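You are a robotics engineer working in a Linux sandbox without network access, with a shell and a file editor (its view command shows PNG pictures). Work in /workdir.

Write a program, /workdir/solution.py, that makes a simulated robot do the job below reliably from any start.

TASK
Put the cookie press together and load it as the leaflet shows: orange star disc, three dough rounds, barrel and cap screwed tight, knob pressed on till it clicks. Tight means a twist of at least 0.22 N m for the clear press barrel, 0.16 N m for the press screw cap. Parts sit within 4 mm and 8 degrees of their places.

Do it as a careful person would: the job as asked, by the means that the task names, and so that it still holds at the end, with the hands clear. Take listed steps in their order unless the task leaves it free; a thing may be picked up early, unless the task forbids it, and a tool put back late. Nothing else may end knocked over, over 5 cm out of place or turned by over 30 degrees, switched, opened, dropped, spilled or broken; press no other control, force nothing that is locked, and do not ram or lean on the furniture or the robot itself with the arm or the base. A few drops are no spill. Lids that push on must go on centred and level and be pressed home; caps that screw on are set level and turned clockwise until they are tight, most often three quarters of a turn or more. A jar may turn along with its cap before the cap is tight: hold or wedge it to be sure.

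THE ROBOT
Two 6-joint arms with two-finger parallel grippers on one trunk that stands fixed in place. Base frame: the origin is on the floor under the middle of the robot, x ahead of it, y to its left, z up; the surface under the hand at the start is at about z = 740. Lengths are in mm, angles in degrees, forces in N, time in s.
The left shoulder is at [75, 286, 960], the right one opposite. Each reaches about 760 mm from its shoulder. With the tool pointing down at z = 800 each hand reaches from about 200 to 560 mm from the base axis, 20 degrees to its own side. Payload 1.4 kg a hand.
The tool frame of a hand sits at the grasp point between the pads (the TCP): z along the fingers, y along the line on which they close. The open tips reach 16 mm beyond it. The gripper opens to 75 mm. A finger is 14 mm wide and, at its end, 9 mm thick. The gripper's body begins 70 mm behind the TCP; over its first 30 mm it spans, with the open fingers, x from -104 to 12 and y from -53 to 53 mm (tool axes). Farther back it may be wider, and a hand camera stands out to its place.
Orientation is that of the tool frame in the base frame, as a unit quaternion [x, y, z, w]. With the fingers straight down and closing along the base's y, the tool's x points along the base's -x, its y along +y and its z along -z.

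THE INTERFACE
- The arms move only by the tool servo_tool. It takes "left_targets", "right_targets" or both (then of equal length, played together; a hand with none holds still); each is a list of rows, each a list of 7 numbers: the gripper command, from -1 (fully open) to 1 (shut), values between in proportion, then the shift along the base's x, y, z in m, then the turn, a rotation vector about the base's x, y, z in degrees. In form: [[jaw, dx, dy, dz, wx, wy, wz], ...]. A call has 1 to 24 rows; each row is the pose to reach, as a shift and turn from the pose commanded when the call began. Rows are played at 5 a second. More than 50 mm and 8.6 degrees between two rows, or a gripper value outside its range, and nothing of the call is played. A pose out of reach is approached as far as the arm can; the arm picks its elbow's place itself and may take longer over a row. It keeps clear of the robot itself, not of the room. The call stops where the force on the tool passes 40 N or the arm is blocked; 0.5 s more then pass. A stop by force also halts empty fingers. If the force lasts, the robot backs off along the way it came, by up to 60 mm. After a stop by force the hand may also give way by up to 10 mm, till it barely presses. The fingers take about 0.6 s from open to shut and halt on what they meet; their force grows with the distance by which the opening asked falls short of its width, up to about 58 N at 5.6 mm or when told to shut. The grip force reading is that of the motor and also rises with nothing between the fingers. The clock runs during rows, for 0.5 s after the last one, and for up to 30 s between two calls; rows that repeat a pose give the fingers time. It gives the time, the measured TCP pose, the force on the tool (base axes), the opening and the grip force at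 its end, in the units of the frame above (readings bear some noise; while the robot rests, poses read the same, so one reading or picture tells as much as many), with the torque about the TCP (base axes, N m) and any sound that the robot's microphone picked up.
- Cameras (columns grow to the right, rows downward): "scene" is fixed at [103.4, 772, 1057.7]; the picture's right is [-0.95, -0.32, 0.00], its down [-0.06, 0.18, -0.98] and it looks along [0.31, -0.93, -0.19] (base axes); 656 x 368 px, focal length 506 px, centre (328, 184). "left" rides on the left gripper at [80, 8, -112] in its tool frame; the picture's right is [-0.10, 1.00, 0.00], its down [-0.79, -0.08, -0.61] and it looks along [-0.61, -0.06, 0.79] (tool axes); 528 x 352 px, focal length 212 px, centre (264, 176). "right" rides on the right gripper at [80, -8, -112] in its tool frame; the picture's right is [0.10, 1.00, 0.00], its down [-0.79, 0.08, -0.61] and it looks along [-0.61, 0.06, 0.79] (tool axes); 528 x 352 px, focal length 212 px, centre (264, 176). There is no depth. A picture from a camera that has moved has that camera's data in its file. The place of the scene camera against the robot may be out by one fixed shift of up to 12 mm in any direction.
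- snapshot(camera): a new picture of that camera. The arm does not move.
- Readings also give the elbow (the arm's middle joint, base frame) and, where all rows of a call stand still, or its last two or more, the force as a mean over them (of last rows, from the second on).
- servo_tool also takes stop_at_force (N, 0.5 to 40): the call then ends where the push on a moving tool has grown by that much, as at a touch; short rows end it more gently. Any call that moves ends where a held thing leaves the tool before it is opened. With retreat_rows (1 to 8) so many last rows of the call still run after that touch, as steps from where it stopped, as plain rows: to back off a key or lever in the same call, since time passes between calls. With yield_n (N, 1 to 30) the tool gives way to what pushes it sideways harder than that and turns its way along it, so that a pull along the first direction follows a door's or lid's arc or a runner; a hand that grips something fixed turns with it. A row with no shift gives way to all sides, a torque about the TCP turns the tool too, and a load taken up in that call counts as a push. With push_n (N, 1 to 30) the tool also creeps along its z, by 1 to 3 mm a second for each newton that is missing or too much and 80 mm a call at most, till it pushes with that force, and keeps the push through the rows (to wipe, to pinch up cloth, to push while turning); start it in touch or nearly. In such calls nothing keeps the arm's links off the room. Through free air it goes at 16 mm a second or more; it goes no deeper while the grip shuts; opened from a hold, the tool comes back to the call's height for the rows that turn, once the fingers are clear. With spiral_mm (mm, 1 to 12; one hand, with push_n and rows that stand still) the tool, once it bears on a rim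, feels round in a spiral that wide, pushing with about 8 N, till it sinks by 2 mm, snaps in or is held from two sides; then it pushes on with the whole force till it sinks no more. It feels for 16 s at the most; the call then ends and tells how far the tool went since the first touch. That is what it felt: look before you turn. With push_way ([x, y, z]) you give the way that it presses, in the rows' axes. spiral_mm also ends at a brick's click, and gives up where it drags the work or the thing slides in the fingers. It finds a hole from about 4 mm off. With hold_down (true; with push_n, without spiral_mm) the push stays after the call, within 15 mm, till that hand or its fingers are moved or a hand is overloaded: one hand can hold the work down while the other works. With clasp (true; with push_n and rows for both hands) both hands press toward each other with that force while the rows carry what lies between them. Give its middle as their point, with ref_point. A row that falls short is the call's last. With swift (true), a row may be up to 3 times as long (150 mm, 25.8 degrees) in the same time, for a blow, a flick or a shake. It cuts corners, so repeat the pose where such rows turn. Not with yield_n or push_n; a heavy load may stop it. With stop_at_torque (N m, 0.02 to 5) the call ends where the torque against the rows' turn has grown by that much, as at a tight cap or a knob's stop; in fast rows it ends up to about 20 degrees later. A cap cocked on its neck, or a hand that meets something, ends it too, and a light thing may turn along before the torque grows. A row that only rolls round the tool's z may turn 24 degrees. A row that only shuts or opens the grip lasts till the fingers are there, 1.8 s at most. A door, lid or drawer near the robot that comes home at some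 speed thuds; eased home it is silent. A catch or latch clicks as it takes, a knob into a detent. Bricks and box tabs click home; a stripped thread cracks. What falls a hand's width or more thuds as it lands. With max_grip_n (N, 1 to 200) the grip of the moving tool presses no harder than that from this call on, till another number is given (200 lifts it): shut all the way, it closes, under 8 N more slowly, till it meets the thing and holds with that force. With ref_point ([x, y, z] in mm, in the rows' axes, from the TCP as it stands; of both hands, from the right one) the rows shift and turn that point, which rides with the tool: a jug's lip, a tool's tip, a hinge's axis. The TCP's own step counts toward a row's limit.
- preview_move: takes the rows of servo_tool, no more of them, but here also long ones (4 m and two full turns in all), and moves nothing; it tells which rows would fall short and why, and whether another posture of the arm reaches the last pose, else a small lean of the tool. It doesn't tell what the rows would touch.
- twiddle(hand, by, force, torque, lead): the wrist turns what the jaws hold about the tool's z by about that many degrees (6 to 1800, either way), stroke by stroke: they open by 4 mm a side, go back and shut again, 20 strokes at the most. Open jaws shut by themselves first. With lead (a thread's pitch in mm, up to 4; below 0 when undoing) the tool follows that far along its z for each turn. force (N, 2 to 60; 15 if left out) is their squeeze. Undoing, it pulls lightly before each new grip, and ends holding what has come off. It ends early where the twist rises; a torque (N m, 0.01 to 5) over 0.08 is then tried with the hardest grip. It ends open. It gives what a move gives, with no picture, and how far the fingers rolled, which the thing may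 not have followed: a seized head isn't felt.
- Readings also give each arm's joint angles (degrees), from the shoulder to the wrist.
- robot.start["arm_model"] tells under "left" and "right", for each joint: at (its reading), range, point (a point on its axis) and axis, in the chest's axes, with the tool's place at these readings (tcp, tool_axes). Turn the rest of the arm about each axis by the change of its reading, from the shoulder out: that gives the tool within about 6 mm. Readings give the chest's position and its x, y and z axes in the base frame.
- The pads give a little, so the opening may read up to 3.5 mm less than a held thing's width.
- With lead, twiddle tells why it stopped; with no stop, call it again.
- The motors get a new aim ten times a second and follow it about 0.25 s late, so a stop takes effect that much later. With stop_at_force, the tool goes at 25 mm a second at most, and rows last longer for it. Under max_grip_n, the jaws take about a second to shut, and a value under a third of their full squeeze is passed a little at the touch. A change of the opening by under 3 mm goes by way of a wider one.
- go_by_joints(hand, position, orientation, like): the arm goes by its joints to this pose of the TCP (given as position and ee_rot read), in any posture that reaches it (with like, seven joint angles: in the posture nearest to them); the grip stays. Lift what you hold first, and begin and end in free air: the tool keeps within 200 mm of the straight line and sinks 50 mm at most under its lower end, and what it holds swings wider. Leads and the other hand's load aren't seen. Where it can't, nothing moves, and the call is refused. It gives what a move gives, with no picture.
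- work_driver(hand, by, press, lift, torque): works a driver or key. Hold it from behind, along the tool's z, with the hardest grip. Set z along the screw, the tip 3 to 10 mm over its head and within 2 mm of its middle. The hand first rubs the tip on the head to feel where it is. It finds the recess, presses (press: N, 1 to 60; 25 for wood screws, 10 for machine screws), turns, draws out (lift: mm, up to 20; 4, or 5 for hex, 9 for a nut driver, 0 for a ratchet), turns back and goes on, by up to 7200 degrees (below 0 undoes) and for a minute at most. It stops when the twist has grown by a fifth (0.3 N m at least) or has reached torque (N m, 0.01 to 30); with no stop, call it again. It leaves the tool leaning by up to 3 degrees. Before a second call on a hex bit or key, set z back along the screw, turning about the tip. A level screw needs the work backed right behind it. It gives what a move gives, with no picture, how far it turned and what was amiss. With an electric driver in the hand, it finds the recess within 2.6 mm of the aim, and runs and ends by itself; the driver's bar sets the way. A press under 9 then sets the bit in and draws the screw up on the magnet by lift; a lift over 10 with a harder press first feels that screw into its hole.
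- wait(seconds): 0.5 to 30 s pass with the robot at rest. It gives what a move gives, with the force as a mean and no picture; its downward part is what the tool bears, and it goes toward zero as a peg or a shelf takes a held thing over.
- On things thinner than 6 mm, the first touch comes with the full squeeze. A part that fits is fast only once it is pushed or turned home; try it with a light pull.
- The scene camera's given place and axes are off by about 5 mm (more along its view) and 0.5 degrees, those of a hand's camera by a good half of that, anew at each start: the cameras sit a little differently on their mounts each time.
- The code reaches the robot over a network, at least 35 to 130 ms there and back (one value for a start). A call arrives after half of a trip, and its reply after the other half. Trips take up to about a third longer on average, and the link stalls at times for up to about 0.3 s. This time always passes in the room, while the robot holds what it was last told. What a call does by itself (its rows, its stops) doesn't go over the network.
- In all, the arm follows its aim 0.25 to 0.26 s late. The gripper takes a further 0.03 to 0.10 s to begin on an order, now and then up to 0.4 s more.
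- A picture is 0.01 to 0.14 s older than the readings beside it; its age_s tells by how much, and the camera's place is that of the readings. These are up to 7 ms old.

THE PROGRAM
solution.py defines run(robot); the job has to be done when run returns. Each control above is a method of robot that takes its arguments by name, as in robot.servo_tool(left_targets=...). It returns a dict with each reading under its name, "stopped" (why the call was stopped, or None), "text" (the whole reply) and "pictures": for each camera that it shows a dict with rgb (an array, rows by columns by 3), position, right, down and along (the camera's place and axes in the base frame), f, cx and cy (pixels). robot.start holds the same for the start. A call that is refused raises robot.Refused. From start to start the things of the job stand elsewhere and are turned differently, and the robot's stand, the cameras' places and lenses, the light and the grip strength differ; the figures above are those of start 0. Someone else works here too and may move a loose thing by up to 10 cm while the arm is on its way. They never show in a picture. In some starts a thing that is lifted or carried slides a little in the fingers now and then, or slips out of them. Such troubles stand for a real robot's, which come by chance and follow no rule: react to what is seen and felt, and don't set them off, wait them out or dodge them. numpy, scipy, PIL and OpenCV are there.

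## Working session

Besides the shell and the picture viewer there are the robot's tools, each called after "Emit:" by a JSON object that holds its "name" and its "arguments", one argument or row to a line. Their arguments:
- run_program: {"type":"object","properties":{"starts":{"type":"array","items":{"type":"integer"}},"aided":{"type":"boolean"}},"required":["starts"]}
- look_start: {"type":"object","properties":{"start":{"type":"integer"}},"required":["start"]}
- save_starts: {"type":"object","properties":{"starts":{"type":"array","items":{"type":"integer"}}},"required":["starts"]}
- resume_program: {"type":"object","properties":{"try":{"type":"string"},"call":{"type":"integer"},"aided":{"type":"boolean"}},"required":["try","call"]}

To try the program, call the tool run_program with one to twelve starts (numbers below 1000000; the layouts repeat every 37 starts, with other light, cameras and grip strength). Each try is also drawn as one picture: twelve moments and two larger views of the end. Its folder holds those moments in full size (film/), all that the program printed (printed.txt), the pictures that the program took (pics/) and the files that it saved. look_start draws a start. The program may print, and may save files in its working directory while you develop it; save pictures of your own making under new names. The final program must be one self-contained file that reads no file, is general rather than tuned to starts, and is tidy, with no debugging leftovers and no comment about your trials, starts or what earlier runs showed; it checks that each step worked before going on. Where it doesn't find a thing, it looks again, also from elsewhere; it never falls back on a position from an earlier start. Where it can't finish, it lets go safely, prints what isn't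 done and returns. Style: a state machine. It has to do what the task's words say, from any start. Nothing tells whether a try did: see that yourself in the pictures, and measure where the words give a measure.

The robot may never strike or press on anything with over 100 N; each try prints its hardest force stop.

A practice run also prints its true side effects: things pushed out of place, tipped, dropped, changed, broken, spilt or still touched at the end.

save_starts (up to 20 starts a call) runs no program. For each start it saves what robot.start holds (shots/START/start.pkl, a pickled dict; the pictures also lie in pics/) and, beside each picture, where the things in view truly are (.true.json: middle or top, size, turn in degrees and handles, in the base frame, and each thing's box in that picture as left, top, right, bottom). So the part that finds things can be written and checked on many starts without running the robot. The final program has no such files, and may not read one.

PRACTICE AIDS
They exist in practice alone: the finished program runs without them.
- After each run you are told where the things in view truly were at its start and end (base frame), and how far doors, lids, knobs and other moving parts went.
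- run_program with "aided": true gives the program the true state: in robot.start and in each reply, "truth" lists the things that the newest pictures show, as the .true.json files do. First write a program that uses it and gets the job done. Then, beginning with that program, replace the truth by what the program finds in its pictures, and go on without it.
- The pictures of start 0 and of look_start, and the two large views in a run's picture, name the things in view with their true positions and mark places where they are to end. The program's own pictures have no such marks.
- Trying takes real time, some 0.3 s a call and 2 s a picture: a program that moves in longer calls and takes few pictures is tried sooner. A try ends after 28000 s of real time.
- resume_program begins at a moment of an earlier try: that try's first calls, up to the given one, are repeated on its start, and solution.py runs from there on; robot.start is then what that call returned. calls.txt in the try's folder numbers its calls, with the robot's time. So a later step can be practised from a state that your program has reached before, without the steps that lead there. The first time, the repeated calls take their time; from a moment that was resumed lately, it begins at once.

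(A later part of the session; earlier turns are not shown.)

```bash
cd /workdir; wc -l src/*; cat src/a_geometry.py src/b_shapes.py
```

```text
  144 src/a_geometry.py
  150 src/b_shapes.py
  258 src/c_vision.py
  177 src/d_world.py
  220 src/e_hands.py
  276 src/f_plan.py
  589 src/g_job.py
 1814 total
"""Put the cookie press together and load it, with two arms and their hand cameras.

Lengths are in mm and angles in degrees. A pose is a point and a matrix whose columns are the
tool's axes. The arms' readings are somewhat off, so the program fits their errors to the parts
it sees, and lines each carried part up with the press in one and the same picture.
"""
import contextlib
import copy
import itertools
import math
from collections import Counter
from typing import NamedTuple

import cv2
import numpy as np
from scipy.spatial.transform import Rotation

TABLE = 740.0
AHEAD, LEFT, UP = np.eye(3)
DOWN = np.diag([-1.0, 1.0, -1.0])


class Trouble(Exception):
    """A step did not work out."""


# ---------------------------------------------------------------- geometry

def turn(vector):
    """The rotation matrix of a rotation vector."""
    x, y, z = (math.radians(v) for v in vector)
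    angle = math.sqrt(x * x + y * y + z * z) + 1e-12
    cross = np.array([[0, -z, y], [z, 0, -x], [-y, x, 0]]) / angle
    return np.eye(3) + math.sin(angle) * cross + (1 - math.cos(angle)) * cross @ cross


def turn_of(matrix):
    return Rotation.from_matrix(matrix).as_rotvec(degrees=True)


def attitude(yaw, pitch=0.0):
    """Tool axes with the fingers pitched from straight down toward the direction yaw."""
    return turn([0, 0, yaw]) @ turn([0, -pitch, 0]) @ DOWN


def bearing(vector):
    return math.degrees(math.atan2(vector[1], vector[0]))


def apart(a, b):
    """Distance as seen from above."""
    return math.hypot(a[0] - b[0], a[1] - b[1])


def about(axis, angle):
    """A rotation about x, y or z."""
    c, s = math.cos(math.radians(angle)), math.sin(math.radians(angle))
    rows = ([[1, 0, 0], [0, c, -s], [0, s, c]], [[c, 0, s], [0, 1, 0], [-s, 0, c]],
            [[c, -s, 0], [s, c, 0], [0, 0, 1]])
    return np.array(rows[axis])


class Kinematics:
    """One arm's links, and the errors that lie between its readings and its true pose.

    The errors are a shift and a lean of its base, six joint offsets and the sag of three joints.
    """

    LOW = np.array([-148.0, -88, 2, -88, 2, -118])
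    HIGH = np.array([173.0, 118, 160, 88, 178, 118])
    UPPER, FORE, FORE_UP, WRIST, HAND, HAND_OUT = 264.0, 245.0, 60.0, 74.05, 166.3, 44.05
    USUAL = np.array([0.0] * 12 + [0.04, 0.05, 0.45])
    SPREAD = np.array([6, 6, 4, 0.6, 0.6, 0.1] + [0.8, 1, 1, 1.5, 1.5, 1.5] + [0.04, 0.12, 0.25])

    def __init__(self, side):
        self.side = side
        self.base = np.array([60.0, 300.0 * side, 960.0])
        self.errors = self.USUAL.copy()

    def chain(self, q):
        """Tool point, tool axes and the places of the joints for these joint angles."""
        s = self.side
        plane = about(2, -s * q[0])
        shoulder = self.base + plane[:, 0] * 20
        elbow = shoulder + plane @ about(1, q[1])[:, 2] * self.UPPER
        fore = plane @ about(1, q[1] + q[2] - 90)
        wrist = elbow + fore @ [self.FORE, 0, self.FORE_UP]
        link = fore @ about(1, q[3])
        knuckle = wrist + link[:, 0] * self.WRIST
        axes = (link @ about(2, s * (q[4] - 90)) @ about(0, -s * q[5]))[:, ::-1] * [-1, 1, 1]
        tcp = knuckle + axes @ [self.HAND_OUT, 0, self.HAND]
        return tcp, axes, (shoulder, elbow, wrist, knuckle)

    def joints(self, tcp, axes):
        """The inverse of chain; None out of reach."""
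        s = self.side
        knuckle = tcp - axes @ [self.HAND_OUT, 0, self.HAND] - self.base
        heading = bearing(knuckle)
        local = about(2, -heading) @ axes
        swing = math.degrees(math.asin(max(-1, min(1, local[1, 2]))))
        pitch = math.atan2(-local[2, 2], local[0, 2])
        out = math.hypot(knuckle[0], knuckle[1]) - 20 - self.WRIST * math.cos(pitch)
        up = knuckle[2] + self.WRIST * math.sin(pitch)
        span, fore = math.hypot(out, up), math.hypot(self.FORE, self.FORE_UP)
        if not 60 < span < self.UPPER + fore:
            return None
        lift = math.acos((self.UPPER**2 + span**2 - fore**2) / (2 * self.UPPER * span))
        upper = math.atan2(out, up) - lift
        lower = math.atan2(self.FORE_UP, self.FORE) - math.atan2(
            up - self.UPPER * math.cos(upper), out - self.UPPER * math.sin(upper))
        rest = (about(1, math.degrees(pitch)) @ about(2, swing)).T @ local[:, 1]
        return np.array([-s * heading, math.degrees(upper), math.degrees(lower - upper) + 90,
                         math.degrees(pitch - lower), 90 + s * swing, -s * bearing(rest[1:])])

    def true_pose(self, q, errors=None):
        errors = self.errors if errors is None else errors
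        _, axes, (shoulder, elbow, wrist, knuckle) = self.chain(q)
        weights = [(14.0, (shoulder + elbow) / 2), (10.0, (elbow + wrist) / 2),
                   (6.0, knuckle), (9.0, knuckle + axes[:, 2] * 75)]
        outward = (shoulder - self.base) / 20
        bent = q + errors[6:12]
        for k, joint in enumerate((shoulder, elbow, wrist)):
            moment = sum(weight * (at - joint) for weight, at in weights[k:]) @ outward / 1000
            bent[k + 1] += errors[12 + k] * moment
        tcp, axes, _ = self.chain(bent)
        lean = turn(errors[3:6])
        return self.base + errors[:3] + lean @ (tcp - self.base), lean @ axes

    def solve(self, tcp, axes, rounds=3):
        """The joint readings at which the tool truly has this pose; None out of reach."""
        aim, aim_axes = tcp, axes
        for _ in range(rounds):
            q = self.joints(aim, aim_axes)
            if q is None:
                return None
            got, got_axes = self.true_pose(q)
            aim, aim_axes = aim + tcp - got, axes @ got_axes.T @ aim_axes
        return self.joints(aim, aim_axes)

    def slack(self, q):
        """How far the joints are from their limits."""
        return -90.0 if q is None else float(min((q - self.LOW).min(), (self.HIGH - q).min()))


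# ---------------------------------------------------------------- the parts

class Shape:
    """A body of revolution, with heights counted from its foot.

    solids are tubes (inner radius, outer radius, from, to), rims the circles (radius, height)
    that show as edges, and walls the see-through tubes.
    """

    def __init__(self, solids, rims, walls=()):
        self.solids, self.rims, self.walls = list(solids), list(rims), list(walls)
        self.radius = max(tube[1] for tube in self.solids)
        self.height = max(tube[3] for tube in self.solids)

    def stacked(self, other, height):
        def raised(tubes):
            return [(a, b, low + height, high + height) for a, b, low, high in tubes]
        return Shape(self.solids + raised(other.solids),
                     self.rims + [(r, z + height) for r, z in other.rims],
                     self.walls + raised(other.walls))


class Body:
    """A shape at a place."""

    def __init__(self, shape, foot, axes=np.eye(3)):
        self.shape, self.foot, self.axes = shape, np.array(foot, float), axes

    @property
    def middle(self):
        return self.foot + self.axes[:, 2] * self.shape.height / 2

    @property
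    def tilt(self):
        return math.degrees(math.acos(min(1, self.axes[2, 2])))

    def moved(self, twist):
        """Shifted by the twist's first half and turned about the middle by its second."""
        rotation = turn(twist[3:])
        foot = self.middle + twist[:3] + rotation @ (self.foot - self.middle)
        return Body(self.shape, foot, rotation @ self.axes)

    def placed(self, origin, axes):
        """This body, given in a frame at that pose, in the frame around it."""
        return Body(self.shape, origin + axes @ self.foot, axes @ self.axes)

    def within(self, origin, axes):
        return Body(self.shape, (self.foot - origin) @ axes, axes.T @ self.axes)

    def circle(self, radius, height, count):
        angles = np.arange(count) * 2 * np.pi / count
        outward = np.column_stack([np.cos(angles), np.sin(angles), 0 * angles])
        return self.foot + (radius * outward + height * UP) @ self.axes.T

    def columns(self):
        """Upright cylinders (x, y, radius, top) that enclose the body."""
        lean = math.sin(math.radians(self.tilt))
        points = [(self.foot + height * self.axes[:, 2], radius)
                  for _, radius, low, high in self.shape.solids for height in (low, high)[lean < 0.1:]]
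        return [(x, y, radius, z + radius * lean) for (x, y, z), radius in points]

    def hides(self, points, eye):
        start = (points - self.foot) @ self.axes
        ray = (eye - self.foot) @ self.axes - start + 1e-6
        nearest = -(start * ray)[:, :2].sum(1) / (ray[:, :2] ** 2).sum(1)
        hidden = np.zeros(len(points), bool)
        for inner, outer, low, high in self.shape.solids:
            ends = np.sort((np.array([[low + 1], [high - 1]]) - start[:, 2]) / ray[:, 2], 0).clip(0, 1)
            along = np.vstack([ends, nearest.clip(*ends)])
            off = np.linalg.norm(start[:, :2] + along[..., None] * ray[:, :2], axis=2)
            hidden |= (ends[1] > ends[0]) & (off[2] < outer - 1) & (off[:2].max(0) > inner + 1)
        return hidden

    def contour(self, eye):
        """Points on the edges that show from the eye, and the edges' directions there."""
        axis, points, tangents = self.axes[:, 2], [], []
        for radius, height in self.shape.rims:
            circle = self.circle(radius, height, int(16 + 1.4 * radius))
            points.append(circle)
            tangents.append(np.cross(axis, circle - self.foot) / radius)
        x, y, _ = (eye - self.foot) @ self.axes
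        for _, radius, low, high in self.shape.solids + self.shape.walls:
            if high - low > 8 and math.hypot(x, y) > 2 * radius:
                heights = np.arange(low + 2.5, high - 2, 3.5)[:, None]
                for side in (-1, 1):
                    angle = math.atan2(y, x) + side * math.acos(radius / math.hypot(x, y))
                    offset = self.axes @ [radius * math.cos(angle), radius * math.sin(angle), 0]
                    points.append(self.foot + offset + heights * axis)
                    tangents.append(0 * heights + axis)
        points, tangents = np.vstack(points), np.vstack(tangents)
        shows = ~self.hides(points, eye)
        return points[shows], tangents[shows]


def _kind(name, d): return next((k for k in VIVID + PLAIN if k.name == name), None) or (lambda k: (k.__dict__.update(d), k)[1])(Kind.__new__(Kind))  # DEV
class Kind:
    """A sort of part and how it looks.

    marks are the level circles by which it is first spotted. Its colour, taken on the circle
    patch if it has one, is log(red / green), log(green / blue) and log brightness, all against
    the table's. It stands this high above the table, give or take the doubt.
    """

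    def __init__(self, name, shape, marks, patch=None, colour=(0, 0, 0), shade=0.3, stands=0.0, doubt=0.2):
        self.name, self.shape, self.marks, self.patch = name, shape, marks, patch
        self.colour = np.float32(colour)
        self.spread = np.float32([*(0.06 + 0.25 * np.abs(colour[:2])), shade])
        self.level, self.doubt = TABLE + stands, doubt

    def __reduce__(self): return (_kind, (self.name, self.__dict__))  # DEV

    def likeness(self, colours):
        off = (colours - self.colour) ** 2 @ self.spread**-2
        return 1 / (1 + (off / 6) ** 2)

    def topped(self, part, height):
        """The kind that this one becomes with a part put in at that height."""
        radius, z = part.marks[0]
        marks = [(radius, z + height), RING.marks[1]] if part in (BARREL, CAP) else self.marks
        return Kind("press", self.shape.stacked(part.shape, height), marks)


DISC_SHAPE = Shape([(0, 23.5, 0, 5)], [(23.5, 4.4), (23.5, 0.4)])
DISC, BLUE, YELLOW = (
    Kind(name, DISC_SHAPE, [(23.5, 4.4)], (20, 5), colour, stands=18, doubt=0.4)
    for name, colour in (("orange disc", (0.56, 0.7, 0.33)), ("blue disc", (-0.4, -0.47, 0)),
                         ("yellow disc", (0.15, 1.05, 0.32))))
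ROUND_SHAPE = Shape([(0, 19.5, 0, 24)], [(19.4, 22.3), (19.4, 2)])
COCOA, VANILLA = (
    Kind(name, ROUND_SHAPE, [(19.3, 23)], (12, 24), colour, stands=2, doubt=4)
    for name, colour in (("cocoa round", (0.31, 0.28, -0.67)), ("vanilla round", (0.1, 0.28, 0.32))))
KNOB = Kind("knob", Shape([(0, 11, 0, 14), (0, 18, 14, 24), (0, 14, 24, 28)],
                          [(11, 0.3), (17.6, 14), (17.7, 24), (13.7, 28)]),
            [(17.7, 24)], (10, 28), (1.03, 0.11, 0.18))
CAP = Kind("cap", Shape([(6, 29, 0, 16)], [(28.5, 15.7), (29, 0.3), (8, 17), (6, 14.5)]),
           [(28.5, 15.7), (7, 16)], (18, 17), (0.02, 0.04, 0), shade=0.5)
RING = Kind("ring", Shape([(24.7, 29, 0, 23), (20, 26, 0, 8)],
                          [(26.2, 24), (24.7, 22), (28.5, 23.3), (29, 0), (20, 7.7)]),
            [(25.5, 23), (28.5, 23.3)], (24, 24), (0.01, 0.04, -0.45), shade=0.8)
PLUNGER = Kind("plunger", Shape([(0, 20.5, 0, 10), (0, 5.5, 10, 78), (0, 4, 78, 90)],
                                [(20.4, 9.6), (20.4, 0.3), (5.5, 10), (5.5, 77.7), (3.7, 89.5)]),
               [(20.4, 9.6)], (14, 10), (0.02, 0.04, 0.28), shade=0.15)
BARREL = Kind("barrel", Shape([(21.3, 24, 0, 13), (21.3, 24, 75, 95)],
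                              [(21.6, 94.7), (23.7, 94.7), (23.8, 75), (21.3, 75), (21.2, 13),
                               (24, 13), (24, 1)], [(21.3, 24, 13, 75)]),
              [(22.5, 94.7), (21.2, 13)], (22.6, 95), (0.01, 0.03, 0.2))
VIVID = (DISC, BLUE, YELLOW, KNOB)
PLAIN = (COCOA, COCOA, VANILLA, CAP, RING, PLUNGER, BARREL)
```

```bash
cd /workdir; cat src/g_job.py
```

```text
# ---------------------------------------------------------------- the job

class Step(NamedTuple):
    """A part's place in the press.

    Heights are those of its foot over the table: where it ends up, where it meets the press when
    it is off centre, and how low it gets in the hand. It is lined up from gap above the mouth, and
    goes in with its far edge dipped by lean. twist is what it is screwed to, in N m.
    """
    kind: Kind
    seat: float
    mouth: float
    release: float
    gap: float = 32.0
    lean: float = 0.0
    twist: float = 0.0


STEPS = (Step(DISC, 8, 32, 25, gap=48, lean=20), Step(BARREL, 13, 24, 17.5, twist=0.22),
         Step(COCOA, 13, 108, 98), Step(VANILLA, 37, 108, 98), Step(COCOA, 61, 108, 98),
         Step(PLUNGER, 85, 108, 85), Step(CAP, 96, 175, 101, gap=24, twist=0.16), Step(KNOB, 165, 175, 165, gap=24))

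# The pitches of the hand, and those at which its camera judges distances well.
PITCHES = range(0, 56, 5)
STEEP = range(0, 26, 5)

# Poses of the left hand (x, y, z, yaw, pitch); the right one's are mirrored.
PARK = (230, 390, 1000, 25, 0)
LOOKOUTS = ((330, 300, 990, 0, 0), (400, 260, 980, -5, 30), (470, 130, 930, -100, 15),
            (350, 70, 980, -35, 25), (270, 90, 960, -60, -5), (400, 10, 920, 30, 5), (300, 150, 910, 10, 12))


def mirrored(hand, x, y, z, yaw, pitch):
    return np.array([x, y * hand.side, z], float), attitude(yaw * hand.side, pitch)


class Job:
    """The state machine. Each state is a method that returns the next one."""

    TRIES = 8

    def __init__(self, robot):
        self.link = Link(robot)
        self.hands = Hand(self.link, "left", 1), Hand(self.link, "right", -1)
        self.world = World([hand.arm for hand in self.hands])
        self.planner = Planner(self.world)
        self.hand = self.main = self.hands[1]
        self.press = self.before = self.part = self.carrying = None
        self.stage, self.swing = self.survey, 0.0
        self.done = self.troubles = self.misses = self.moves = self.rounds = 0

    @property
    def step(self):
        return STEPS[self.done]

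    def run(self, state=None):
        state = state or self.survey
        while state:
            try:
                state = state()
            except Trouble as trouble:
                print(f"{state.__name__}: {trouble}")
                self.troubles += 1
                state = self.recover if self.troubles < self.TRIES else self.give_up

    # ------------------------------------------------------------ getting about and looking

    def other(self, hand):
        return self.hands[hand is self.hands[0]]

    def travel(self, hand, tcp, axes):
        goal = hand.reaches(tcp, axes, -1)
        if goal is None:
            raise Trouble(f"the {hand.name} arm can't reach far enough")
        hand.follow(self.planner.way(hand, goal))

    def park(self, hand):
        self.travel(hand, *mirrored(hand, *PARK))

    def use(self, hand):
        """Go on with this hand, with the other one out of the way."""
        if hand is not self.hand:
            self.park(self.hand)
            self.hand = hand
        return hand

    def scout(self, hand):
        """Pictures from the lookouts that are clear; each round has other ones."""
        self.use(hand).open()
        shift = 30 * turn(100 * self.rounds * UP)[:, 0] * (self.rounds > 0)
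        for lookout in LOOKOUTS:
            tcp, axes = mirrored(hand, *lookout)
            if self.planner.strain(hand, [(tcp + shift, axes)], 75, self.planner.obstacles(), 25) == 0:
                self.travel(hand, tcp + shift, axes)
                yield hand.look()

    def seek(self, thing):
        """Look all over the table for a thing that has left its place."""
        views = []
        self.rounds += 1
        for hand in (self.hand, self.other(self.hand)):
            for view in self.scout(hand):
                views.append(view)
                if len(views) > 1 and self.world.trace(thing, views[-3:]):
                    return
        raise Trouble(f"the {thing.kind.name} is nowhere to be seen")

    def steepest(self, thing, handling):
        """The best grip on a thing by either hand, if nothing is to be carried."""
        return cheapest([self.planner.grip(hand, thing, handling, dict.fromkeys(PITCHES, 4 * (hand is not self.hand)))
                         for hand in self.hands])[1]

    def visit(self, thing):
        """A picture of a thing from close above."""
        grip = self.steepest(thing, Handling(thing.body.shape.height + 20, 0, 75, 0))
        if grip:
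            self.use(grip.hand).open()
            self.travel(grip.hand, *grip.pose(thing.body, 25))
        return self.hand.look()

    def confirm(self, view, thing):
        """Whether a thing is still at its place; if not, find out where it went."""
        if view.load is None:
            self.world.learn(view)
        before = thing.body
        if self.world.measure(view, thing):
            return apart(before.foot, thing.body.foot) < 5
        if not self.world.trace(thing, [view], 140):
            if view.load is not None:
                raise Trouble(f"the {thing.kind.name} has left its place")
            self.seek(thing)
        self.planner.ground(thing)
        return False

    # ------------------------------------------------------------ handling

    def best_grip(self, thing, handling, place=None, heights=(0, 35), lean=0.0, choosy=False):
        """The best grip of either hand that can also hold a thing over this place, or over a free one."""
        found = [(50 if choosy else math.inf, None)]
        for hand in self.hands:
            goal = next(self.planner.spots(thing, hand, self.main), None) if place is None else place
            if goal is not None:
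                surcharges = {pitch + lean: 4 * (hand is not self.hand) - lean + self.planner.delivery(
                    hand, handling.load(thing.kind.shape, pitch), goal, heights, self.press)[0]
                    for pitch in (STEEP if choosy else PITCHES)}
                found.append(self.planner.grip(hand, thing, handling, surcharges))
        return cheapest(found)[1]

    def press_grip(self):
        """The grip for putting the next part into the press: a good one, till the part has been moved twice."""
        step = self.step
        heights = step.release, step.mouth + step.gap
        return self.best_grip(self.part, HANDLING[step.kind], self.press.body.foot, heights, step.lean, self.moves < 2)

    def screwing_grip(self):
        """A grip from straight above on the press's top part, with the wrist wound back."""
        handling = HANDLING[self.step.kind].raised(self.step.seat + 2)
        return Grip(self.main, self.main.facing(self.press.body.foot, WIND), handling)

    def approach(self, thing, choose):
        """Hover at a thing in the way that choose gives, following it if it is moved meanwhile."""
        for _ in range(6):
            grip = choose()
            if grip is None:
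                raise Trouble(f"there is no way to take the {thing.kind.name}")
            hand = self.use(grip.hand)
            hand.open(grip.handling.opening)
            self.travel(hand, *grip.pose(thing.body, Planner.HOVER))
            pose = grip.pose(thing.body)
            if self.confirm(hand.look(), thing):
                self.world.unpin(thing)
                return grip
            self.planner.failed.append(pose)
        raise Trouble(f"the {thing.kind.name} doesn't stay put")

    def take(self, thing, choose):
        """Grip a thing in the way that choose gives."""
        grip = self.approach(thing, choose)
        hand, pose = grip.hand, grip.pose(thing.body)
        self.planner.failed.append(pose)
        hand.glide(*grip.pose(thing.body, 28), 12)
        for force in (12, 17, 22):
            if hand.glide(*pose, 5, stop_at_force=force) or np.linalg.norm(hand.pose[0] - pose[0]) < 4:
                break
        else:
            raise Trouble(f"the fingers met something on their way to the {thing.kind.name}")
        hand.settle(*pose, within=1.5)
        hand.grip(grip.handling.force)
        if not -4.5 < hand.width - grip.handling.width < 1.5 + thing.doubt:
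            raise Trouble(f"the fingers missed the {thing.kind.name}")
        self.planner.failed.pop()
        return grip

    def lift(self, thing, grip):
        """See how a thing that was just gripped sits in the fingers, and raise it."""
        hand = grip.hand
        held = thing.body.within(*hand.pose)
        axes = attitude(0, pitch_of(held)).T
        point = (held.foot + grip.handling.height * held.axes[:, 2]) * [1, 0, 1]
        hand.load = Body(held.shape, point - grip.handling.height * axes[:, 2], axes)
        across = grip.axes[:, 1]
        twists = shifts((across, 2), (np.cross(across, UP), 7))
        hand.load = hand.look().fit(hand.carried, twists, held=True)[0].within(*hand.pose)
        self.world.things.remove(thing)
        self.carrying = thing
        hand.glide(hand.pose[0] + 12 * UP, grip.axes, 6)
        hand.glide(*grip.pose(thing.body, Planner.HOVER))

    def let_go(self, hand, push=5, play=26):
        """Ease off this push, open and go back."""
        hand.nudge(push * UP)
        hand.open(hand.width + play)
        self.carrying = None
        hand.withdraw(Planner.HOVER)

    def set_down(self, *wanted):
        """Stand the load on the table, at the wanted place or else at a free one close by."""
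        hand, thing = self.hand, self.carrying
        thing.body = hand.carried
        for place in itertools.chain(wanted, self.planner.spots(thing, hand, self.main)):
            _, swing = self.planner.delivery(hand, hand.load, place, (0, 35))
            if swing is not None:
                break
        else:
            raise Trouble(f"the {thing.kind.name} can't be set down")
        self.travel(hand, *upright(hand, hand.load, place + 35 * UP, swing))
        hand.inspect_load()
        hand.glide(*upright(hand, hand.load, place + 12 * UP, swing), 8)
        hand.sink(12)
        self.stand(thing, hand.carried.foot)
        self.let_go(hand)
        self.confirm(hand.look(), thing)

    def stand(self, thing, point):
        """Enter a thing as standing on the table under a point."""
        thing.body = Body(thing.kind.shape, [point[0], point[1], TABLE])
        self.world.things.append(thing)
        self.planner.ground(thing)

    def hold_over(self, thing, load, heights):
        """Hold a load at the last of these heights over a thing, and see whether that is still there."""
        hand = self.hand
        _, self.swing = self.planner.delivery(hand, load, thing.body.foot, heights, thing)
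        if self.swing is None:
            raise Trouble(f"the load can't be brought to the {thing.kind.name}")
        self.travel(hand, *upright(hand, load, thing.body.foot + heights[-1] * UP, self.swing))
        return self.confirm(hand.inspect_load(), thing)

    def leaned(self):
        """A body that stands upright when the load leans as the step asks."""
        return self.hand.load.moved(np.append(np.zeros(3), -self.step.lean * LEFT))

    def over_press(self, height, out=0.0):
        """The tool's pose with the load so high over the press, and so far beyond its middle."""
        tcp, axes = upright(self.hand, self.leaned(), self.press.body.foot + height * UP, self.swing)
        return tcp + out * np.cross(axes[:, 1], UP), axes

    def shift_press(self, point):
        """Take the press to have been dragged to under a point."""
        self.world.unpin(self.press)
        self.press.body = Body(self.press.kind.shape, [point[0], point[1], TABLE])

    def restack(self, height=None):
        """Have the press's shape show the step's part at this height, or not at all."""
        self.world.unpin(self.press)
        self.press.kind = self.before if height is None else self.before.topped(self.step.kind, height)
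        self.press.body = Body(self.press.kind.shape, self.press.body.foot)

    # ------------------------------------------------------------ states

    def survey(self):
        """Look over the table with both hands and find all the parts."""
        for hand in self.hands:
            views = list(self.scout(hand))
            hand.calibrate(views)
            self.world.views += views
        self.rounds += 1
        self.world.take_stock()
        missing = [kind.name for kind in self.world.missing() if kind not in (BLUE, YELLOW)]
        if missing:
            raise Trouble(f"not found: {', '.join(missing)}")
        self.planner.map_table()
        self.press = next(thing for thing in self.world.things if thing.kind is RING)
        self.stage = self.place_ring
        return self.stage

    def place_ring(self):
        """Have the ring stand where both hands can work at it."""
        ring = self.press
        place, self.main = self.planner.site(ring, self.hands)
        if apart(place, ring.body.foot) > 2 * CELL:
            self.lift(ring, self.take(ring, lambda: self.best_grip(ring, HANDLING[RING], place)))
            self.set_down(place)
        self.stage = self.fetch
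        return self.stage

    def fetch(self):
        """Pick up the next part."""
        parts = [thing for thing in self.world.things if thing.kind is self.step.kind]
        self.part = min(parts, key=lambda thing: apart(thing.body.foot, self.press.body.foot))
        self.before, self.misses = self.press.kind, 0
        if self.part.doubt > 1 or self.press_grip() is None:
            return self.relocate
        self.lift(self.part, self.take(self.part, self.press_grip))
        return self.line_up

    def relocate(self):
        """Move a part that stands unevenly or far out to a place where it can be gripped well."""
        part, handling = self.part, HANDLING[self.part.kind]
        if self.moves > 4:
            raise Trouble(f"there is no good place for the {part.kind.name}")
        if self.best_grip(part, handling) is None:
            if part.body.shape.height < 25:
                return self.draw_near
            handling = handling.stretched()
        self.lift(part, self.take(part, lambda: self.best_grip(part, handling)))
        self.set_down()
        self.moves += 1
        return self.stage

    def draw_near(self):
        """Press the fingertips on a flat part that is too far out to grip, and slide it closer."""
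        part = self.part
        grip = self.approach(part, lambda: self.planner.rake(part, self.hands))
        hand = grip.hand
        hand.glide(*grip.pose(part.body), 8)
        hand.sink(10)
        back = hand.facing(part.body.foot)[:, 0]
        hand.servo([(distance * back, np.zeros(3)) for distance in range(3, 67, 3)])
        hand.withdraw(Planner.HOVER)
        if self.confirm(hand.look(), part):
            raise Trouble(f"the {part.kind.name} didn't come closer")
        return self.stage

    def line_up(self):
        """Hold the part just over the press, centred on it by the camera."""
        hand, step, press = self.hand, self.step, self.press
        heights = step.release, step.mouth + step.gap
        if self.planner.delivery(hand, self.leaned(), press.body.foot, heights, press)[1] is None:
            heights = step.release, step.mouth + 16
        if not self.hold_over(press, self.leaned(), heights):
            self.misses += 1
            if self.misses > 4:
                raise Trouble("the press doesn't stay put")
            return self.line_up
        pose = self.over_press(step.mouth + 6, -2 if step.lean else 0)
        hand.glide(*pose, 5)
        hand.settle(*pose)
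        return self.insert

    def insert(self):
        """Let the part sink into its place, and tell by how low it gets whether it has gone in."""
        hand, step = self.hand, self.step
        self.world.unpin(self.press)
        self.link.heard = ""
        hand.sink(max(4, hand.carried.foot[2] - TABLE - step.release))
        height = hand.carried.foot[2] - TABLE
        if self.press_home(hand) if step.kind is KNOB else height < step.release + 4 or self.has_caught(hand):
            self.stage = self.inspect
            if step.lean:
                return self.tuck
            self.let_go(hand, 9 if step.kind is KNOB else 5)
            return self.stage
        if abs(height - step.mouth) < 6:
            hand.deepen(height - step.mouth)
        hand.glide(*self.over_press(step.mouth + 14), 6)
        self.misses += 1
        if self.misses > 2:
            raise Trouble(f"the {step.kind.name} doesn't go in")
        return self.line_up

    def tuck(self):
        """Draw the ring along by the disc's dipped edge, which centres the two, and let the disc fall in."""
        hand = self.hand
        height = hand.carried.foot[2] - TABLE + 2.5
        hand.ease_off()
        hand.glide(*self.over_press(height, 7), 1.5, stop_at_force=12)
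        self.shift_press(hand.carried.middle)
        self.let_go(hand, 0, 7)
        return self.inspect

    def press_home(self, hand):
        """Press the knob harder, once it is over the stem; True if it has clicked."""
        for force in (14, 24):
            if "snap" not in self.link.heard and hand.carried.foot[2] - TABLE < self.step.mouth - 1:
                hand.sink(5, force)
        return "snap" in self.link.heard

    def has_caught(self, hand):
        """Whether a screw part is on its thread after all, in which case the press rises with it."""
        if not self.step.twist:
            return False
        tcp, axes = hand.pose
        hand.glide(tcp + 25 * UP, axes, 6)
        view, standing = hand.inspect_load(), self.press.body
        hanging = standing.moved(np.append(hand.pose[0] - tcp, np.zeros(3)))
        qualities = [self.world.match(view, self.press.kind, body, 4)[1] for body in (hanging, standing)]
        if qualities[0] > qualities[1]:
            hand.sink(25)
        return qualities[0] > qualities[1]

    def inspect(self):
        """See that the part is at its place, and look for it on the table if it isn't."""
        step, press = self.step, self.press
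        height = step.release if step.twist else step.seat
        self.restack(height)
        view = self.visit(press)
        self.world.learn(view)
        self.world.measure(view, press)
        body = Body(step.kind.shape, press.body.foot + height * UP)
        if step.kind in (DISC, COCOA, VANILLA):
            there = view.filling(body, press.body.foot + step.mouth * UP) is step.kind
        else:
            twists = np.vstack([level_shifts(2), shifts((UP, 3))])
            there = view.fit(body, twists, [Body(self.before.shape, press.body.foot)])[1] > 0.3
        if there:
            self.stage = self.run_down if step.twist else self.feel_disc if step.kind is DISC else self.advance
            return self.stage
        self.restack()
        if self.confirm(view, press):
            self.part.body = Body(step.kind.shape, press.body.foot)
            self.seek(self.part)
            self.stand(self.part, self.part.body.foot)
            self.stage = self.fetch
        self.restack(height if self.stage == self.inspect else None)
        raise Trouble(f"the {step.kind.name} isn't at its place")

    def feel_disc(self):
        """Feel with two spread fingertips, turned one way and then across, whether the disc lies flat."""
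        hand, top = self.use(self.main), self.step.seat + DISC.shape.height + TIP
        foot, obstacles = self.press.body.foot, self.planner.obstacles(self.press)
        ways = {swing: [(foot + (top + gap) * UP, hand.facing(foot, swing)) for gap in (30, 16, 0)]
                for swing in Planner.SWINGS}
        costs = {swing: self.planner.strain(hand, poses, 18, obstacles, 12) for swing, poses in ways.items()}
        hand.open(18)
        flat = True
        for wanted in (-45, 45):
            swing = min(ways, key=lambda other: costs[other] + abs(other - wanted) / 4)
            if costs[swing] == math.inf:
                raise Trouble("the fingers can't get at the disc")
            above, near, _ = ways[swing]
            self.travel(hand, *above)
            hand.glide(*near, 8)
            hand.sink(16)
            flat = flat and hand.pose[0][2] - TABLE < top + 4
            hand.glide(*above, 8)
        hand.withdraw(25)
        self.stage = self.advance if flat else self.free_disc
        if not flat:
            raise Trouble("the disc doesn't lie flat")
        return self.stage

    def free_disc(self):
        """Lower the ring over the knob, whose top lifts the jammed disc and lets it settle flat."""
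        def choose():
            return self.best_grip(ring, HANDLING[RING], knob.body.foot, (13, 60), choosy=self.moves < 2)

        ring, site = self.press, self.press.body.foot
        knob = self.part = next(thing for thing in self.world.things if thing.kind is KNOB)
        if knob.doubt > 1 or choose() is None:
            return self.relocate
        self.lift(ring, self.take(ring, choose))
        hand = self.hand
        if self.hold_over(knob, hand.load, (13, 60)):
            pose = upright(hand, hand.load, knob.body.foot + 34 * UP, self.swing)
            hand.glide(*pose, 5)
            hand.settle(*pose)
            hand.glide(pose[0] - 21 * UP, pose[1], 3, stop_at_force=10)
            hand.glide(pose[0] + 20 * UP, pose[1], 3)
            self.stage = self.feel_disc
        self.set_down(site)
        return self.stage

    def run_down(self):
        """Screw the part most of the way down while the press stands on the table."""
        for _ in range(2):
            hand = self.take(self.press, self.screwing_grip).hand
            for _ in range(2):
                hand.screw(WIND, 14, push_n=8, push_way=list(-UP))
            self.shift_press(hand.pose[0])
            self.let_go(hand, 9)
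        self.restack(self.step.seat + 1)
        self.stage = self.tighten
        return self.stage

    def tighten(self):
        """Lift the press, hold its ring with the other hand and turn the part till it is tight."""
        hand, holder = self.main, self.other(self.main)
        self.lift(self.press, self.take(self.press, self.screwing_grip))
        site = self.press.body.foot
        place, pitch = self.planner.meeting(hand, holder)
        self.travel(hand, *upright(hand, hand.load, place, WIND))
        hand.inspect_load()
        self.hold_ring(holder, hand.carried, pitch)
        tight = self.twist(hand)
        self.free_ring(holder)
        if tight:
            self.restack(self.step.seat)
            self.stage = self.advance
        self.set_down(site)
        if not tight:
            raise Trouble(f"the {self.step.kind.name} isn't tight yet")
        return self.stage

    def hold_ring(self, holder, press, pitch):
        ring = press.foot + 12 * UP
        axes = holder.facing(ring, 0, pitch)
        holder.open()
        self.world.things.append(Thing(self.press.kind, press))
        try:
            self.travel(holder, ring - 90 * axes[:, 2], axes)
        finally:
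            self.world.things.pop()
        holder.glide(ring - 50 * axes[:, 2], axes)
        holder.glide(ring - 4 * axes[:, 2], axes, 8, stop_at_force=12)
        holder.settle(ring - 4 * axes[:, 2], axes, within=1.5)
        holder.grip(200)
        if not -4.5 < holder.width - HANDLING[RING].width < 1.5:
            raise Trouble("the fingers missed the ring")

    def free_ring(self, holder):
        holder.open()
        tcp, axes = holder.pose
        holder.glide(tcp - 86 * axes[:, 2], axes)
        self.park(holder)

    def twist(self, hand):
        """Turn clockwise as far as the wrist goes; True once the torque is well past the step's."""
        def left():
            return WIND + hand.side * hand.q[5]

        friction = 0.0
        while left() > 5:
            angle = min(66.0, left())
            if not hand.screw(angle, int(angle / 3), stop_at_torque=0.15):
                break
            friction = np.clip(hand.reading("torque")[2], 0.05, 0.2)
        while left() > -4:
            hand.screw(2.5, rest=1)
            if hand.reading("torque")[2] > self.step.twist + 0.25 + max(friction, 0.05):
                return True
        return False

    def advance(self):
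        self.done, self.troubles, self.moves = self.done + 1, 0, 0
        self.planner.failed.clear()
        self.stage = self.fetch if self.done < len(STEPS) else self.finish
        return self.stage

    def finish(self):
        """See that the press still stands, and take the hands away."""
        self.confirm(self.visit(self.press), self.press)
        self.park(self.hand)

    def recover(self):
        """Free the hands, stand on the table what they hold, find what they lost and try again."""
        hand, holder = self.hand, self.other(self.hand)
        if apart(holder.pose[0], hand.pose[0]) < 150:
            self.free_ring(holder)
        if hand.load is not None:
            self.set_down()
        else:
            hand.open(hand.width + 26)
            hand.withdraw(Planner.HOVER)
        if self.carrying:
            thing, self.carrying = self.carrying, None
            if thing is not self.press and apart(hand.lost.foot, self.press.body.foot) < 15:
                self.stage = self.inspect
                return self.stage
            self.stand(thing, hand.lost.foot)
            self.confirm(self.visit(thing), thing)
        if self.press:
            self.confirm(self.visit(self.press), self.press)
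        return self.stage

    def give_up(self):
        """Let go of everything safely, and tell what isn't done."""
        with contextlib.suppress(Trouble):
            self.recover()
        with contextlib.suppress(Trouble):
            if self.hand.load is not None:
                self.hand.sink(self.hand.carried.foot[2] - TABLE)
                self.let_go(self.hand)
            self.park(self.hand)
        print("not done:", ", ".join(step.kind.name for step in STEPS[self.done:]) or "the last look at the press")


def run(robot):
    Job(robot).run()
```

```bash
cd /workdir; cat src/c_vision.py src/d_world.py
```

```text
# ---------------------------------------------------------------- pictures

CELL = 2.5

# Tool x, distance outward from the pad, and tool z, along a finger's edges as its camera sees them.
FINGER_EDGES = ([(7.16, 1.94, 14), (8.27, 6.19, -15.04), (9.83, 19.56, -51.12), (13.19, 18.1, -58)],
                [(-7.93, 0, 13), (-36.9, 0, -30)])
FINGER_CORNERS = np.array([(7, 0, 16), (7, 3, 16), (-8, 0, 16), (-8, 3, 16), (10, 21, -51),
                           (-62, 0, -58), (13, 0, -58), (13, 21, -58)], float)
PALM_CORNERS = np.array(list(itertools.product((-60, 14), (-56, 56), (-58, -104))), float)


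def on_finger(points, side, width):
    return (np.array(points, float) + [0, width / 2, 0]) * [1, side, 1]


def edge_field(image, scale=1):
    """Edge strength from 0 to 1, as a vector at twice the angle of the edge's normal."""
    image = cv2.resize(image.astype(np.float32), None, fx=scale, fy=scale, interpolation=cv2.INTER_CUBIC)
    image = cv2.GaussianBlur(image, (0, 0), 0.55 * scale)
    gx, gy = (cv2.Sobel(image, -1, k, 1 - k, scale=scale / 8) for k in (1, 0))
    xx, yy, xy = (cv2.transform(a, np.full((1, 3), 1 / 3)) for a in (gx * gx, gy * gy, gx * gy))
    size = np.sqrt(xx + yy) + 1e-3
    norm = size * (cv2.dilate(size, np.ones((2 * scale + 1,) * 2)) + 4)
    return np.dstack([(xx - yy) / norm, 2 * xy / norm])


def sample(image, pixels):
    pixels = np.asarray(pixels, np.float32) - 0.5
    return cv2.remap(image, pixels, None, cv2.INTER_LINEAR)


def disk(radius):
    reach = int(radius / CELL)
    x, y = np.mgrid[-reach:reach + 1, -reach:reach + 1]
    return (np.hypot(x, y) <= radius / CELL).astype(np.uint8)


def annulus(radius):
    """Weights on a circle in the grid, and twice the angle round it."""
    reach = int(radius / CELL) + 2
    y, x = np.mgrid[-reach:reach + 1, -reach:reach + 1]
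    weights = np.exp(-((np.hypot(x, y) - radius / CELL) / 0.7) ** 2)
    return np.float32(weights / weights.sum()), np.float32(2 * np.arctan2(y, x))


class Grid:
    """Cells on the table, all over the work area or only round a point; rows run along x."""

    def __init__(self, around=(0, 0), reach=1000):
        self.x = np.arange(max(150, around[0] - reach), min(860, around[0] + reach), CELL, np.float32)
        self.y = np.arange(max(-400, around[1] - reach), min(440, around[1] + reach), CELL, np.float32)

    def distance_from(self, point):
        return np.sqrt((self.x[:, None] - float(point[0])) ** 2 + (self.y - float(point[1])) ** 2)

    def peak(self, values):
        """The cell with the highest value, and its place on the table."""
        row, column = np.unravel_index(values.argmax(), values.shape)
        return (row, column), np.array([self.x[row], self.y[column], TABLE], float)

    def read(self, values, points):
        rows = ((points[..., 0] - self.x[0]) / CELL).round().astype(int).clip(0, len(self.x) - 1)
        columns = ((points[..., 1] - self.y[0]) / CELL).round().astype(int).clip(0, len(self.y) - 1)
        return values[rows, columns]


def shifts(*pairs):
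    """Twists that shift along each direction by its span."""
    return np.array([[*(span * np.asarray(way)), 0, 0, 0] for way, span in pairs])


def leans(*pairs):
    return np.roll(shifts(*pairs), 3, axis=1)


def camera_pose(picture):
    return np.array(picture["position"]), np.column_stack([picture[k] for k in ("right", "down", "along")])


class View:
    """A picture of a hand camera, and where it was taken from."""

    def __init__(self, hand, picture):
        self.hand, self.rgb, self.width = hand, picture["rgb"], hand.width
        self.focal, self.centre = picture["f"], np.array([picture["cx"], picture["cy"]])
        self.told, self.load, self.white, self.sightings = camera_pose(picture), hand.load, None, []
        self.locate()
        self.slopes = np.column_stack([self.shift_by(error) for error in np.eye(len(hand.arm.errors))])
        self.free = np.ones(self.rgb.shape[:2], np.uint8)
        for corners in [PALM_CORNERS] + [on_finger(FINGER_CORNERS, s, self.width) for s in (-1, 1)]:
            pixels = self.project(self.tcp + corners @ self.tool.T)
            cv2.fillConvexPoly(self.free, cv2.convexHull(pixels.astype(np.int32)), 0)
        self.free = cv2.erode(self.free, np.ones((9, 9)))

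    def locate(self):
        """Work out the camera's true pose by what is known of the arm's errors."""
        point, axes = self.hand.told_mount
        tool = self.told[1] @ axes.T
        self.q = self.hand.arm.joints(self.told[0] - tool @ point, tool)
        self.tcp, self.tool = self.hand.arm.true_pose(self.q)
        self.eye, self.axes = self.tcp + self.tool @ self.hand.eye, self.tool @ axes

    def shift_by(self, error):
        """How the camera shifts and turns with an error of the arm."""
        tcp, tool = self.hand.arm.true_pose(self.q, self.hand.arm.errors + 0.1 * error)
        return 10 * np.append(tcp + tool @ self.hand.eye - self.eye, turn_of(tool @ self.tool.T))

    def project(self, points):
        x, y, z = self.axes.T @ (points - self.eye).reshape(-1, 3).T
        scale = self.focal / np.maximum(z, 1)
        pixels = np.column_stack([self.centre[0] + scale * x, self.centre[1] + scale * y])
        return pixels.reshape(*points.shape[:-1], 2)

    def shows(self, points, past_fingers=False):
        """Which points lie in the picture and are not behind the gripper or its load."""
        pixels = self.project(points)
        free = np.ones_like(self.free) if past_fingers else self.free
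        shown = sample(free, pixels[None])[0] > 0
        if self.load is not None and not past_fingers:
            shown &= ~self.load.placed(self.tcp, self.tool).hides(points, self.eye)
        return shown

    def table_colour(self):
        """The median colour of the middle of the table; None if little of it shows."""
        points = np.array(list(itertools.product(range(350, 610, 8), range(-240, 240, 8), [TABLE])))
        points = points[self.shows(points)]
        if len(points) > 100:
            return np.median(sample(self.rgb, self.project(points)[None])[0], axis=0)
        return None

    def balance(self):
        """Take the table's colour for white, at this picture's brightness."""
        colour, white = self.table_colour(), self.hand.white
        self.white = white if colour is None else white * np.clip(colour[1] / white[1], 0.8, 1.25)

    def tint(self, colours):
        logs = np.log((colours + np.float32(8)) / np.float32(self.white + 8))
        red, green, blue = np.moveaxis(logs, -1, 0)
        return np.stack([red - green, green - blue, np.maximum(np.maximum(red, green), blue)], -1)

    def likeness(self, kind, body, past_fingers=False):
        """How well a body's colour agrees with its kind's, from 0 to 1; close by, the hand may shade it."""
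        if kind.patch is None:
            return 1.0
        points = body.circle(*kind.patch, 24)
        points = points[self.shows(points, past_fingers) & ~body.hides(points, self.eye)]
        if len(points) < 6:
            return 0.0
        tint = self.tint(np.median(sample(self.rgb, self.project(points)[None])[0], axis=0))
        shadows = (0, 0.15, 0.3) if np.linalg.norm(body.middle - self.tcp) < 130 else (0,)
        return float(kind.likeness(tint + np.outer(shadows, (0, 0, 1))).max())

    def filling(self, body, mouth):
        """The kind whose colour shows on a body's top, down in a tube with its mouth on this point."""
        points = np.vstack([body.circle(radius, body.shape.height, 3 * radius) for radius in range(6, 19, 2)])
        crossing = points + (self.eye - points) * (mouth[2] - points[0, 2]) / (self.eye[2] - points[0, 2])
        points = points[(np.linalg.norm(crossing - mouth, axis=1) < 19) & self.shows(points)]
        if not len(points):
            return None
        tints = self.tint(sample(self.rgb, self.project(points)[None])[0])
        warmth = tints[:, 0] + tints[:, 1]
        unshaded = np.median(tints[warmth >= np.median(warmth)], axis=0) + [0, 0, 0.4]
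        return min((DISC, COCOA, VANILLA, RING), key=lambda kind: (unshaded - kind.colour) ** 2 @ [16, 16, 1])

    def overhead(self, grid, height):
        """The level at this height as if seen from above, and what shows of it."""
        corner = np.array([grid.x[0], grid.y[0], height]) - self.eye
        lens = np.array([[self.focal, 0, self.centre[0] - 0.5], [0, self.focal, self.centre[1] - 0.5], UP])
        warp = lens @ self.axes.T @ np.column_stack([CELL * LEFT, CELL * AHEAD, corner])
        image, shown = (cv2.warpPerspective(source, warp, (len(grid.y), len(grid.x)),
                                            flags=cv2.WARP_INVERSE_MAP | cv2.INTER_LINEAR)
                        for source in (self.rgb, self.free))
        rows, columns = np.ogrid[:len(grid.x), :len(grid.y)]
        shown[warp[2, 0] * columns + warp[2, 1] * rows < -warp[2, 2]] = 0
        return image, cv2.erode(shown, np.ones((3, 3))).astype(np.float32)

    def nearness(self, grid):
        """A weight that falls off for cells far from the camera."""
        return np.minimum(1, 300**2 / (grid.distance_from(self.eye) ** 2 + float(self.eye[2] - TABLE) ** 2))

    def evidence(self, kind, level, grid):
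        """A map of how much each place looks like a part of this kind, and a map of its weight."""
        score, weight, colour = 1.0, 1.0, 1.0
        for radius, height in kind.marks:
            image, shown = self.overhead(grid, level + height)
            field = edge_field(image) * shown[..., None]
            ring, angle = annulus(radius)
            share = cv2.filter2D(shown, -1, ring)
            found = (cv2.filter2D(field[..., 0], -1, ring * np.cos(angle))
                     + cv2.filter2D(field[..., 1], -1, ring * np.sin(angle)))
            score = score * cv2.dilate(found.clip(0) / np.maximum(share, 0.7), np.ones((2, 2)))
            weight = (share > 0.7) * np.float32(weight)
        if kind.patch:
            image, _ = self.overhead(grid, level + kind.patch[1])
            colour = cv2.filter2D(kind.likeness(self.tint(image)), -1, annulus(kind.patch[0])[0])
        return score ** (1 / len(kind.marks)) * colour * weight, weight * self.nearness(grid)

    def align(self, points, tangents, motions, masked=True):
        """How much of each motion, from -1 to 1, lays these edge points best on the picture's edges.

        Also gives the mean edge strength found.
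        """
        pixels = self.project(points)
        way = self.project(points + 0.1 * tangents) - pixels
        angle = 2 * np.arctan2(way[:, 1], way[:, 0])
        normals = -np.column_stack([np.cos(angle), np.sin(angle)]) / len(points)
        reach = np.array([np.abs(self.project(points + m) - pixels).max() for m in motions])
        low = np.maximum(pixels.min(0) - reach.sum() - 6, 0).astype(int)
        high = (pixels.max(0) + reach.sum() + 6).astype(int)
        crop = np.s_[low[1]:high[1], low[0]:high[0]]
        field = edge_field(self.rgb[crop], 2)
        if masked:
            field *= self.free[crop].repeat(2, 0).repeat(2, 1)[..., None]

        def scores(amounts):
            moved = np.float32(points) + np.tensordot(np.float32(amounts), np.float32(motions), 1)
            return np.tensordot(sample(field, (self.project(moved) - low) * 2), normals, 2)

        counts = np.ceil(reach / max(0.9, (np.prod(2 * reach + 1) / 10000) ** (1 / len(reach))))
        grid = np.array(list(itertools.product(*(np.linspace(-1, 1, 2 * int(n) + 1) for n in counts))))
        best = grid[np.argmax(scores(grid) - 0.02 * (grid**2).sum(1))]
        around = np.array(list(itertools.product((0, -1, 1), repeat=len(motions)))) / counts
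        for step in np.repeat([0.6, 0.3, 0.15, 0.07], 3):
            found = scores(best + step * around)
            best = best + step * around[found.argmax()]
        return best, float(found.max())

    def fit(self, body, twists, others=(), held=False):
        """Move a body, by up to these twists, till it matches the picture.

        Gives the moved body and its mean edge strength, which is 0 if too little of it shows.
        """
        for scale in (1, 0.2):
            points, tangents = body.contour(self.eye)
            shown = self.shows(points, held)
            for other in others:
                shown &= ~other.hides(points, self.eye)
            if shown.mean() < (0.3 if self.load else 0.6) or shown.sum() < 30:
                return body, 0.0
            points, tangents = points[shown], tangents[shown]
            motions = [t[:3] + np.cross(np.radians(t[3:]), points - body.middle) for t in twists * scale]
            amounts, score = self.align(points, tangents, np.array(motions), not held)
            body = body.moved(amounts @ twists * scale)
        return body, score

    def finger_offset(self):
        """How far the fingers appear from where they are expected, in tool axes."""
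        points, tangents = [], []
        for side, edge in itertools.product((-1, 1), FINGER_EDGES):
            corners = on_finger(edge, side, self.width) @ self.tool.T + self.tcp
            for a, b in zip(corners, corners[1:]):
                points += list(np.linspace(a, b, int(np.linalg.norm(b - a) / 2.5) + 2)[1:-1])
                tangents += [(b - a) / np.linalg.norm(b - a)] * (len(points) - len(tangents))
        motions = 8 * self.tool.T[:, None] * np.ones((len(points), 1))
        return 8 * self.align(np.array(points), np.array(tangents), motions, masked=False)[0]


# ---------------------------------------------------------------- what stands where

class Thing:
    """A part, the level on which it should stand, and how far that is in doubt."""

    def __init__(self, kind, body):
        self.kind, self.body = kind, body
        self.level, self.doubt = kind.level, kind.doubt


def level_shifts(span):
    return shifts((AHEAD, span), (LEFT, span))


def cheapest(entries):
    return min(entries, key=lambda entry: entry[0])


class World:
    """The things on the table, fitted together with the arms' errors to all pictures."""

    SURE = 0.25

    def __init__(self, arms):
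        self.arms, self.things, self.views = arms, [], []

    def others(self, thing):
        return [other.body for other in self.things if other is not thing]

    @staticmethod
    def match(view, kind, body, span, others=()):
        """The body fitted to a picture, and how surely it is a part of that kind."""
        body, strength = view.fit(body, level_shifts(span), others)
        return body, strength and strength * view.likeness(kind, body)

    def sight(self, view):
        """Note where in a picture the things show that are still at their places."""
        view.sightings = []
        for thing in self.things:
            body, quality = self.match(view, thing.kind, thing.body, 4, self.others(thing))
            if quality > self.SURE:
                view.sightings.append((thing, view.project(body.middle), body.shape.height / 2))

    def learn(self, view):
        """Mend the arms' errors and the things' places by one more picture."""
        self.sight(view)
        self.views.append(view)
        self.adjust()

    def unpin(self, thing):
        """Part a thing that moves from the pictures of its old place."""
        former = copy.copy(thing)
        for view in self.views:
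            view.sightings = [(former if seen is thing else seen, *rest) for seen, *rest in view.sightings]

    def measure(self, view, thing):
        """Put a thing's place right by a picture from close by; False if it isn't about there."""
        body, quality = self.match(view, thing.kind, thing.body, 7, self.others(thing))
        if quality < self.SURE:
            return False
        if apart(body.foot, thing.body.foot) > 4:
            self.unpin(thing)
        thing.body = body
        return True

    def trace(self, thing, views, reach=1000):
        """Find again a thing that was moved; False if these pictures don't show it."""
        grid = Grid(thing.body.foot, reach)
        levels = np.arange(TABLE, thing.kind.level + 1, 9)
        quality, bodies = max((self.search(thing.kind, level, views, grid, 3, thing) for level in levels),
                              key=lambda found: found[0])
        if quality < self.SURE or not bodies:
            return False
        self.unpin(thing)
        thing.body = Body(thing.kind.shape, np.median([body.foot for body in bodies.values()], axis=0))
        thing.level = thing.body.foot[2]
        return True

    def search(self, kind, level, views, grid, slack, itself=None):
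        """The likeliest place of a part: how sure it is, and its body in each view that shows it."""
        maps = [view.evidence(kind, level, grid) for view in views]
        total = sum(cv2.dilate(score, disk(slack)) * weight for score, weight in maps)
        total /= sum(weight for _, weight in maps) + 0.3
        for other in self.others(itself):
            total[grid.distance_from(other.foot) < other.shape.radius + kind.shape.radius - 6] = 0
        best = 0.0, {}
        for _ in range(4):
            cell, place = grid.peak(total)
            if total[cell] <= 0.05 + best[0] / 2:
                break
            away = grid.distance_from(place)
            bodies, merit, count = {}, 0.0, 0.3
            for view, (score, weight) in zip(views, maps):
                if weight[cell] > 0:
                    foot = grid.peak((score + 1) * (away <= slack + CELL))[1] + (level - TABLE) * UP
                    body, quality = self.match(view, kind, Body(kind.shape, foot), 4, self.others(itself))
                    merit, count = merit + quality * weight[cell], count + (quality > 0) * weight[cell]
                    if quality > self.SURE:
                        bodies[view] = body
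            best = max(best, (merit / count, bodies), key=lambda found: found[0])
            total[away < 25 + slack] = 0
        return best

    def find(self, kind, slack):
        """Search all pictures for a part and enter it among the things, if it shows."""
        quality, bodies = self.search(kind, kind.level, self.views, Grid(), slack)
        if quality > 0.8 * self.SURE and bodies:
            thing = Thing(kind, Body(kind.shape, np.median([body.foot for body in bodies.values()], axis=0)))
            self.things.append(thing)
            for view, body in bodies.items():
                view.sightings.append((thing, view.project(body.middle), body.shape.height / 2))

    def adjust(self, tolerances=(2.0, 2.0)):
        """Least squares for the arms' errors and the things' places; misfits past the tolerance count less."""
        views = [view for view in self.views if view.sightings]
        things = list(dict.fromkeys(s[0] for view in views for s in view.sightings))
        size = len(Kinematics.USUAL)
        first = {owner: size * k for k, owner in enumerate(self.arms)}
        first.update({thing: size * len(self.arms) + 3 * k for k, thing in enumerate(things)})
        for tolerance in tolerances:
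            weights = np.concatenate([arm.SPREAD for arm in self.arms]
                                     + [[100, 100, thing.doubt] for thing in things]) ** -2.0
            wanted = np.concatenate([arm.USUAL - arm.errors for arm in self.arms]
                                    + [(thing.level - thing.body.foot[2]) * UP for thing in things])
            normal, pull = np.diag(weights), weights * wanted
            for view in views:
                slopes, misses, spread = self.linearise(view, first, len(pull), tolerance)
                weighted = np.linalg.solve(spread, slopes)
                normal += slopes.T @ weighted
                pull += misses @ weighted
            step = np.linalg.solve(normal, pull)
            for arm in self.arms:
                arm.errors = arm.errors + step[first[arm]:][:size]
            for thing in things:
                thing.body = thing.body.moved(np.append(step[first[thing]:][:3], np.zeros(3)))
            for view in self.views:
                view.locate()

    @staticmethod
    def linearise(view, first, size, tolerance):
        """A picture's misfits, their slopes against the unknowns, and their covariance."""
        slopes = np.zeros((2 * len(view.sightings), size))
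        by_pose, misses, noise = [], [], []
        for k, (thing, pixel, height) in enumerate(view.sightings):
            point = thing.body.foot + height * UP
            x, y, z = (point - view.eye) @ view.axes
            by_point = view.focal / z * np.array([[1, 0, -x / z], [0, 1, -y / z]]) @ view.axes.T
            slopes[2 * k:2 * k + 2, first[thing]:first[thing] + 3] = by_point
            by_pose.append(np.hstack([-by_point, np.radians(np.cross(by_point, point - view.eye))]))
            miss = pixel - view.project(point)
            blur = math.hypot(0.3, (0.2 + 0.2 * thing.doubt) * view.focal / z)
            misses += list(miss)
            noise += [blur**2 * (1 + miss @ miss / tolerance**2) ** 2] * 2
        by_pose, start = np.vstack(by_pose), first[view.hand.arm]
        slopes[:, start:start + view.slopes.shape[1]] = by_pose @ view.slopes
        wobble = by_pose * np.repeat([0.4, 0.1], 3)
        return slopes, np.array(misses), np.diag(noise) + wobble @ wobble.T

    def missing(self):
        return list((Counter(VIVID + PLAIN) - Counter(thing.kind for thing in self.things)).elements())

    def take_stock(self):
        """Fit the arms' errors to the vivid parts, then find the others by the mended poses."""
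        self.things = []
        for view in self.views:
            view.sightings = []
        for kind in VIVID:
            self.find(kind, 30)
        self.adjust((100, 30, 10, 5, 3))
        for kind in self.missing():
            self.find(kind, 5)
            self.adjust((5,))
        for view in self.views:
            self.sight(view)
        self.adjust()
```

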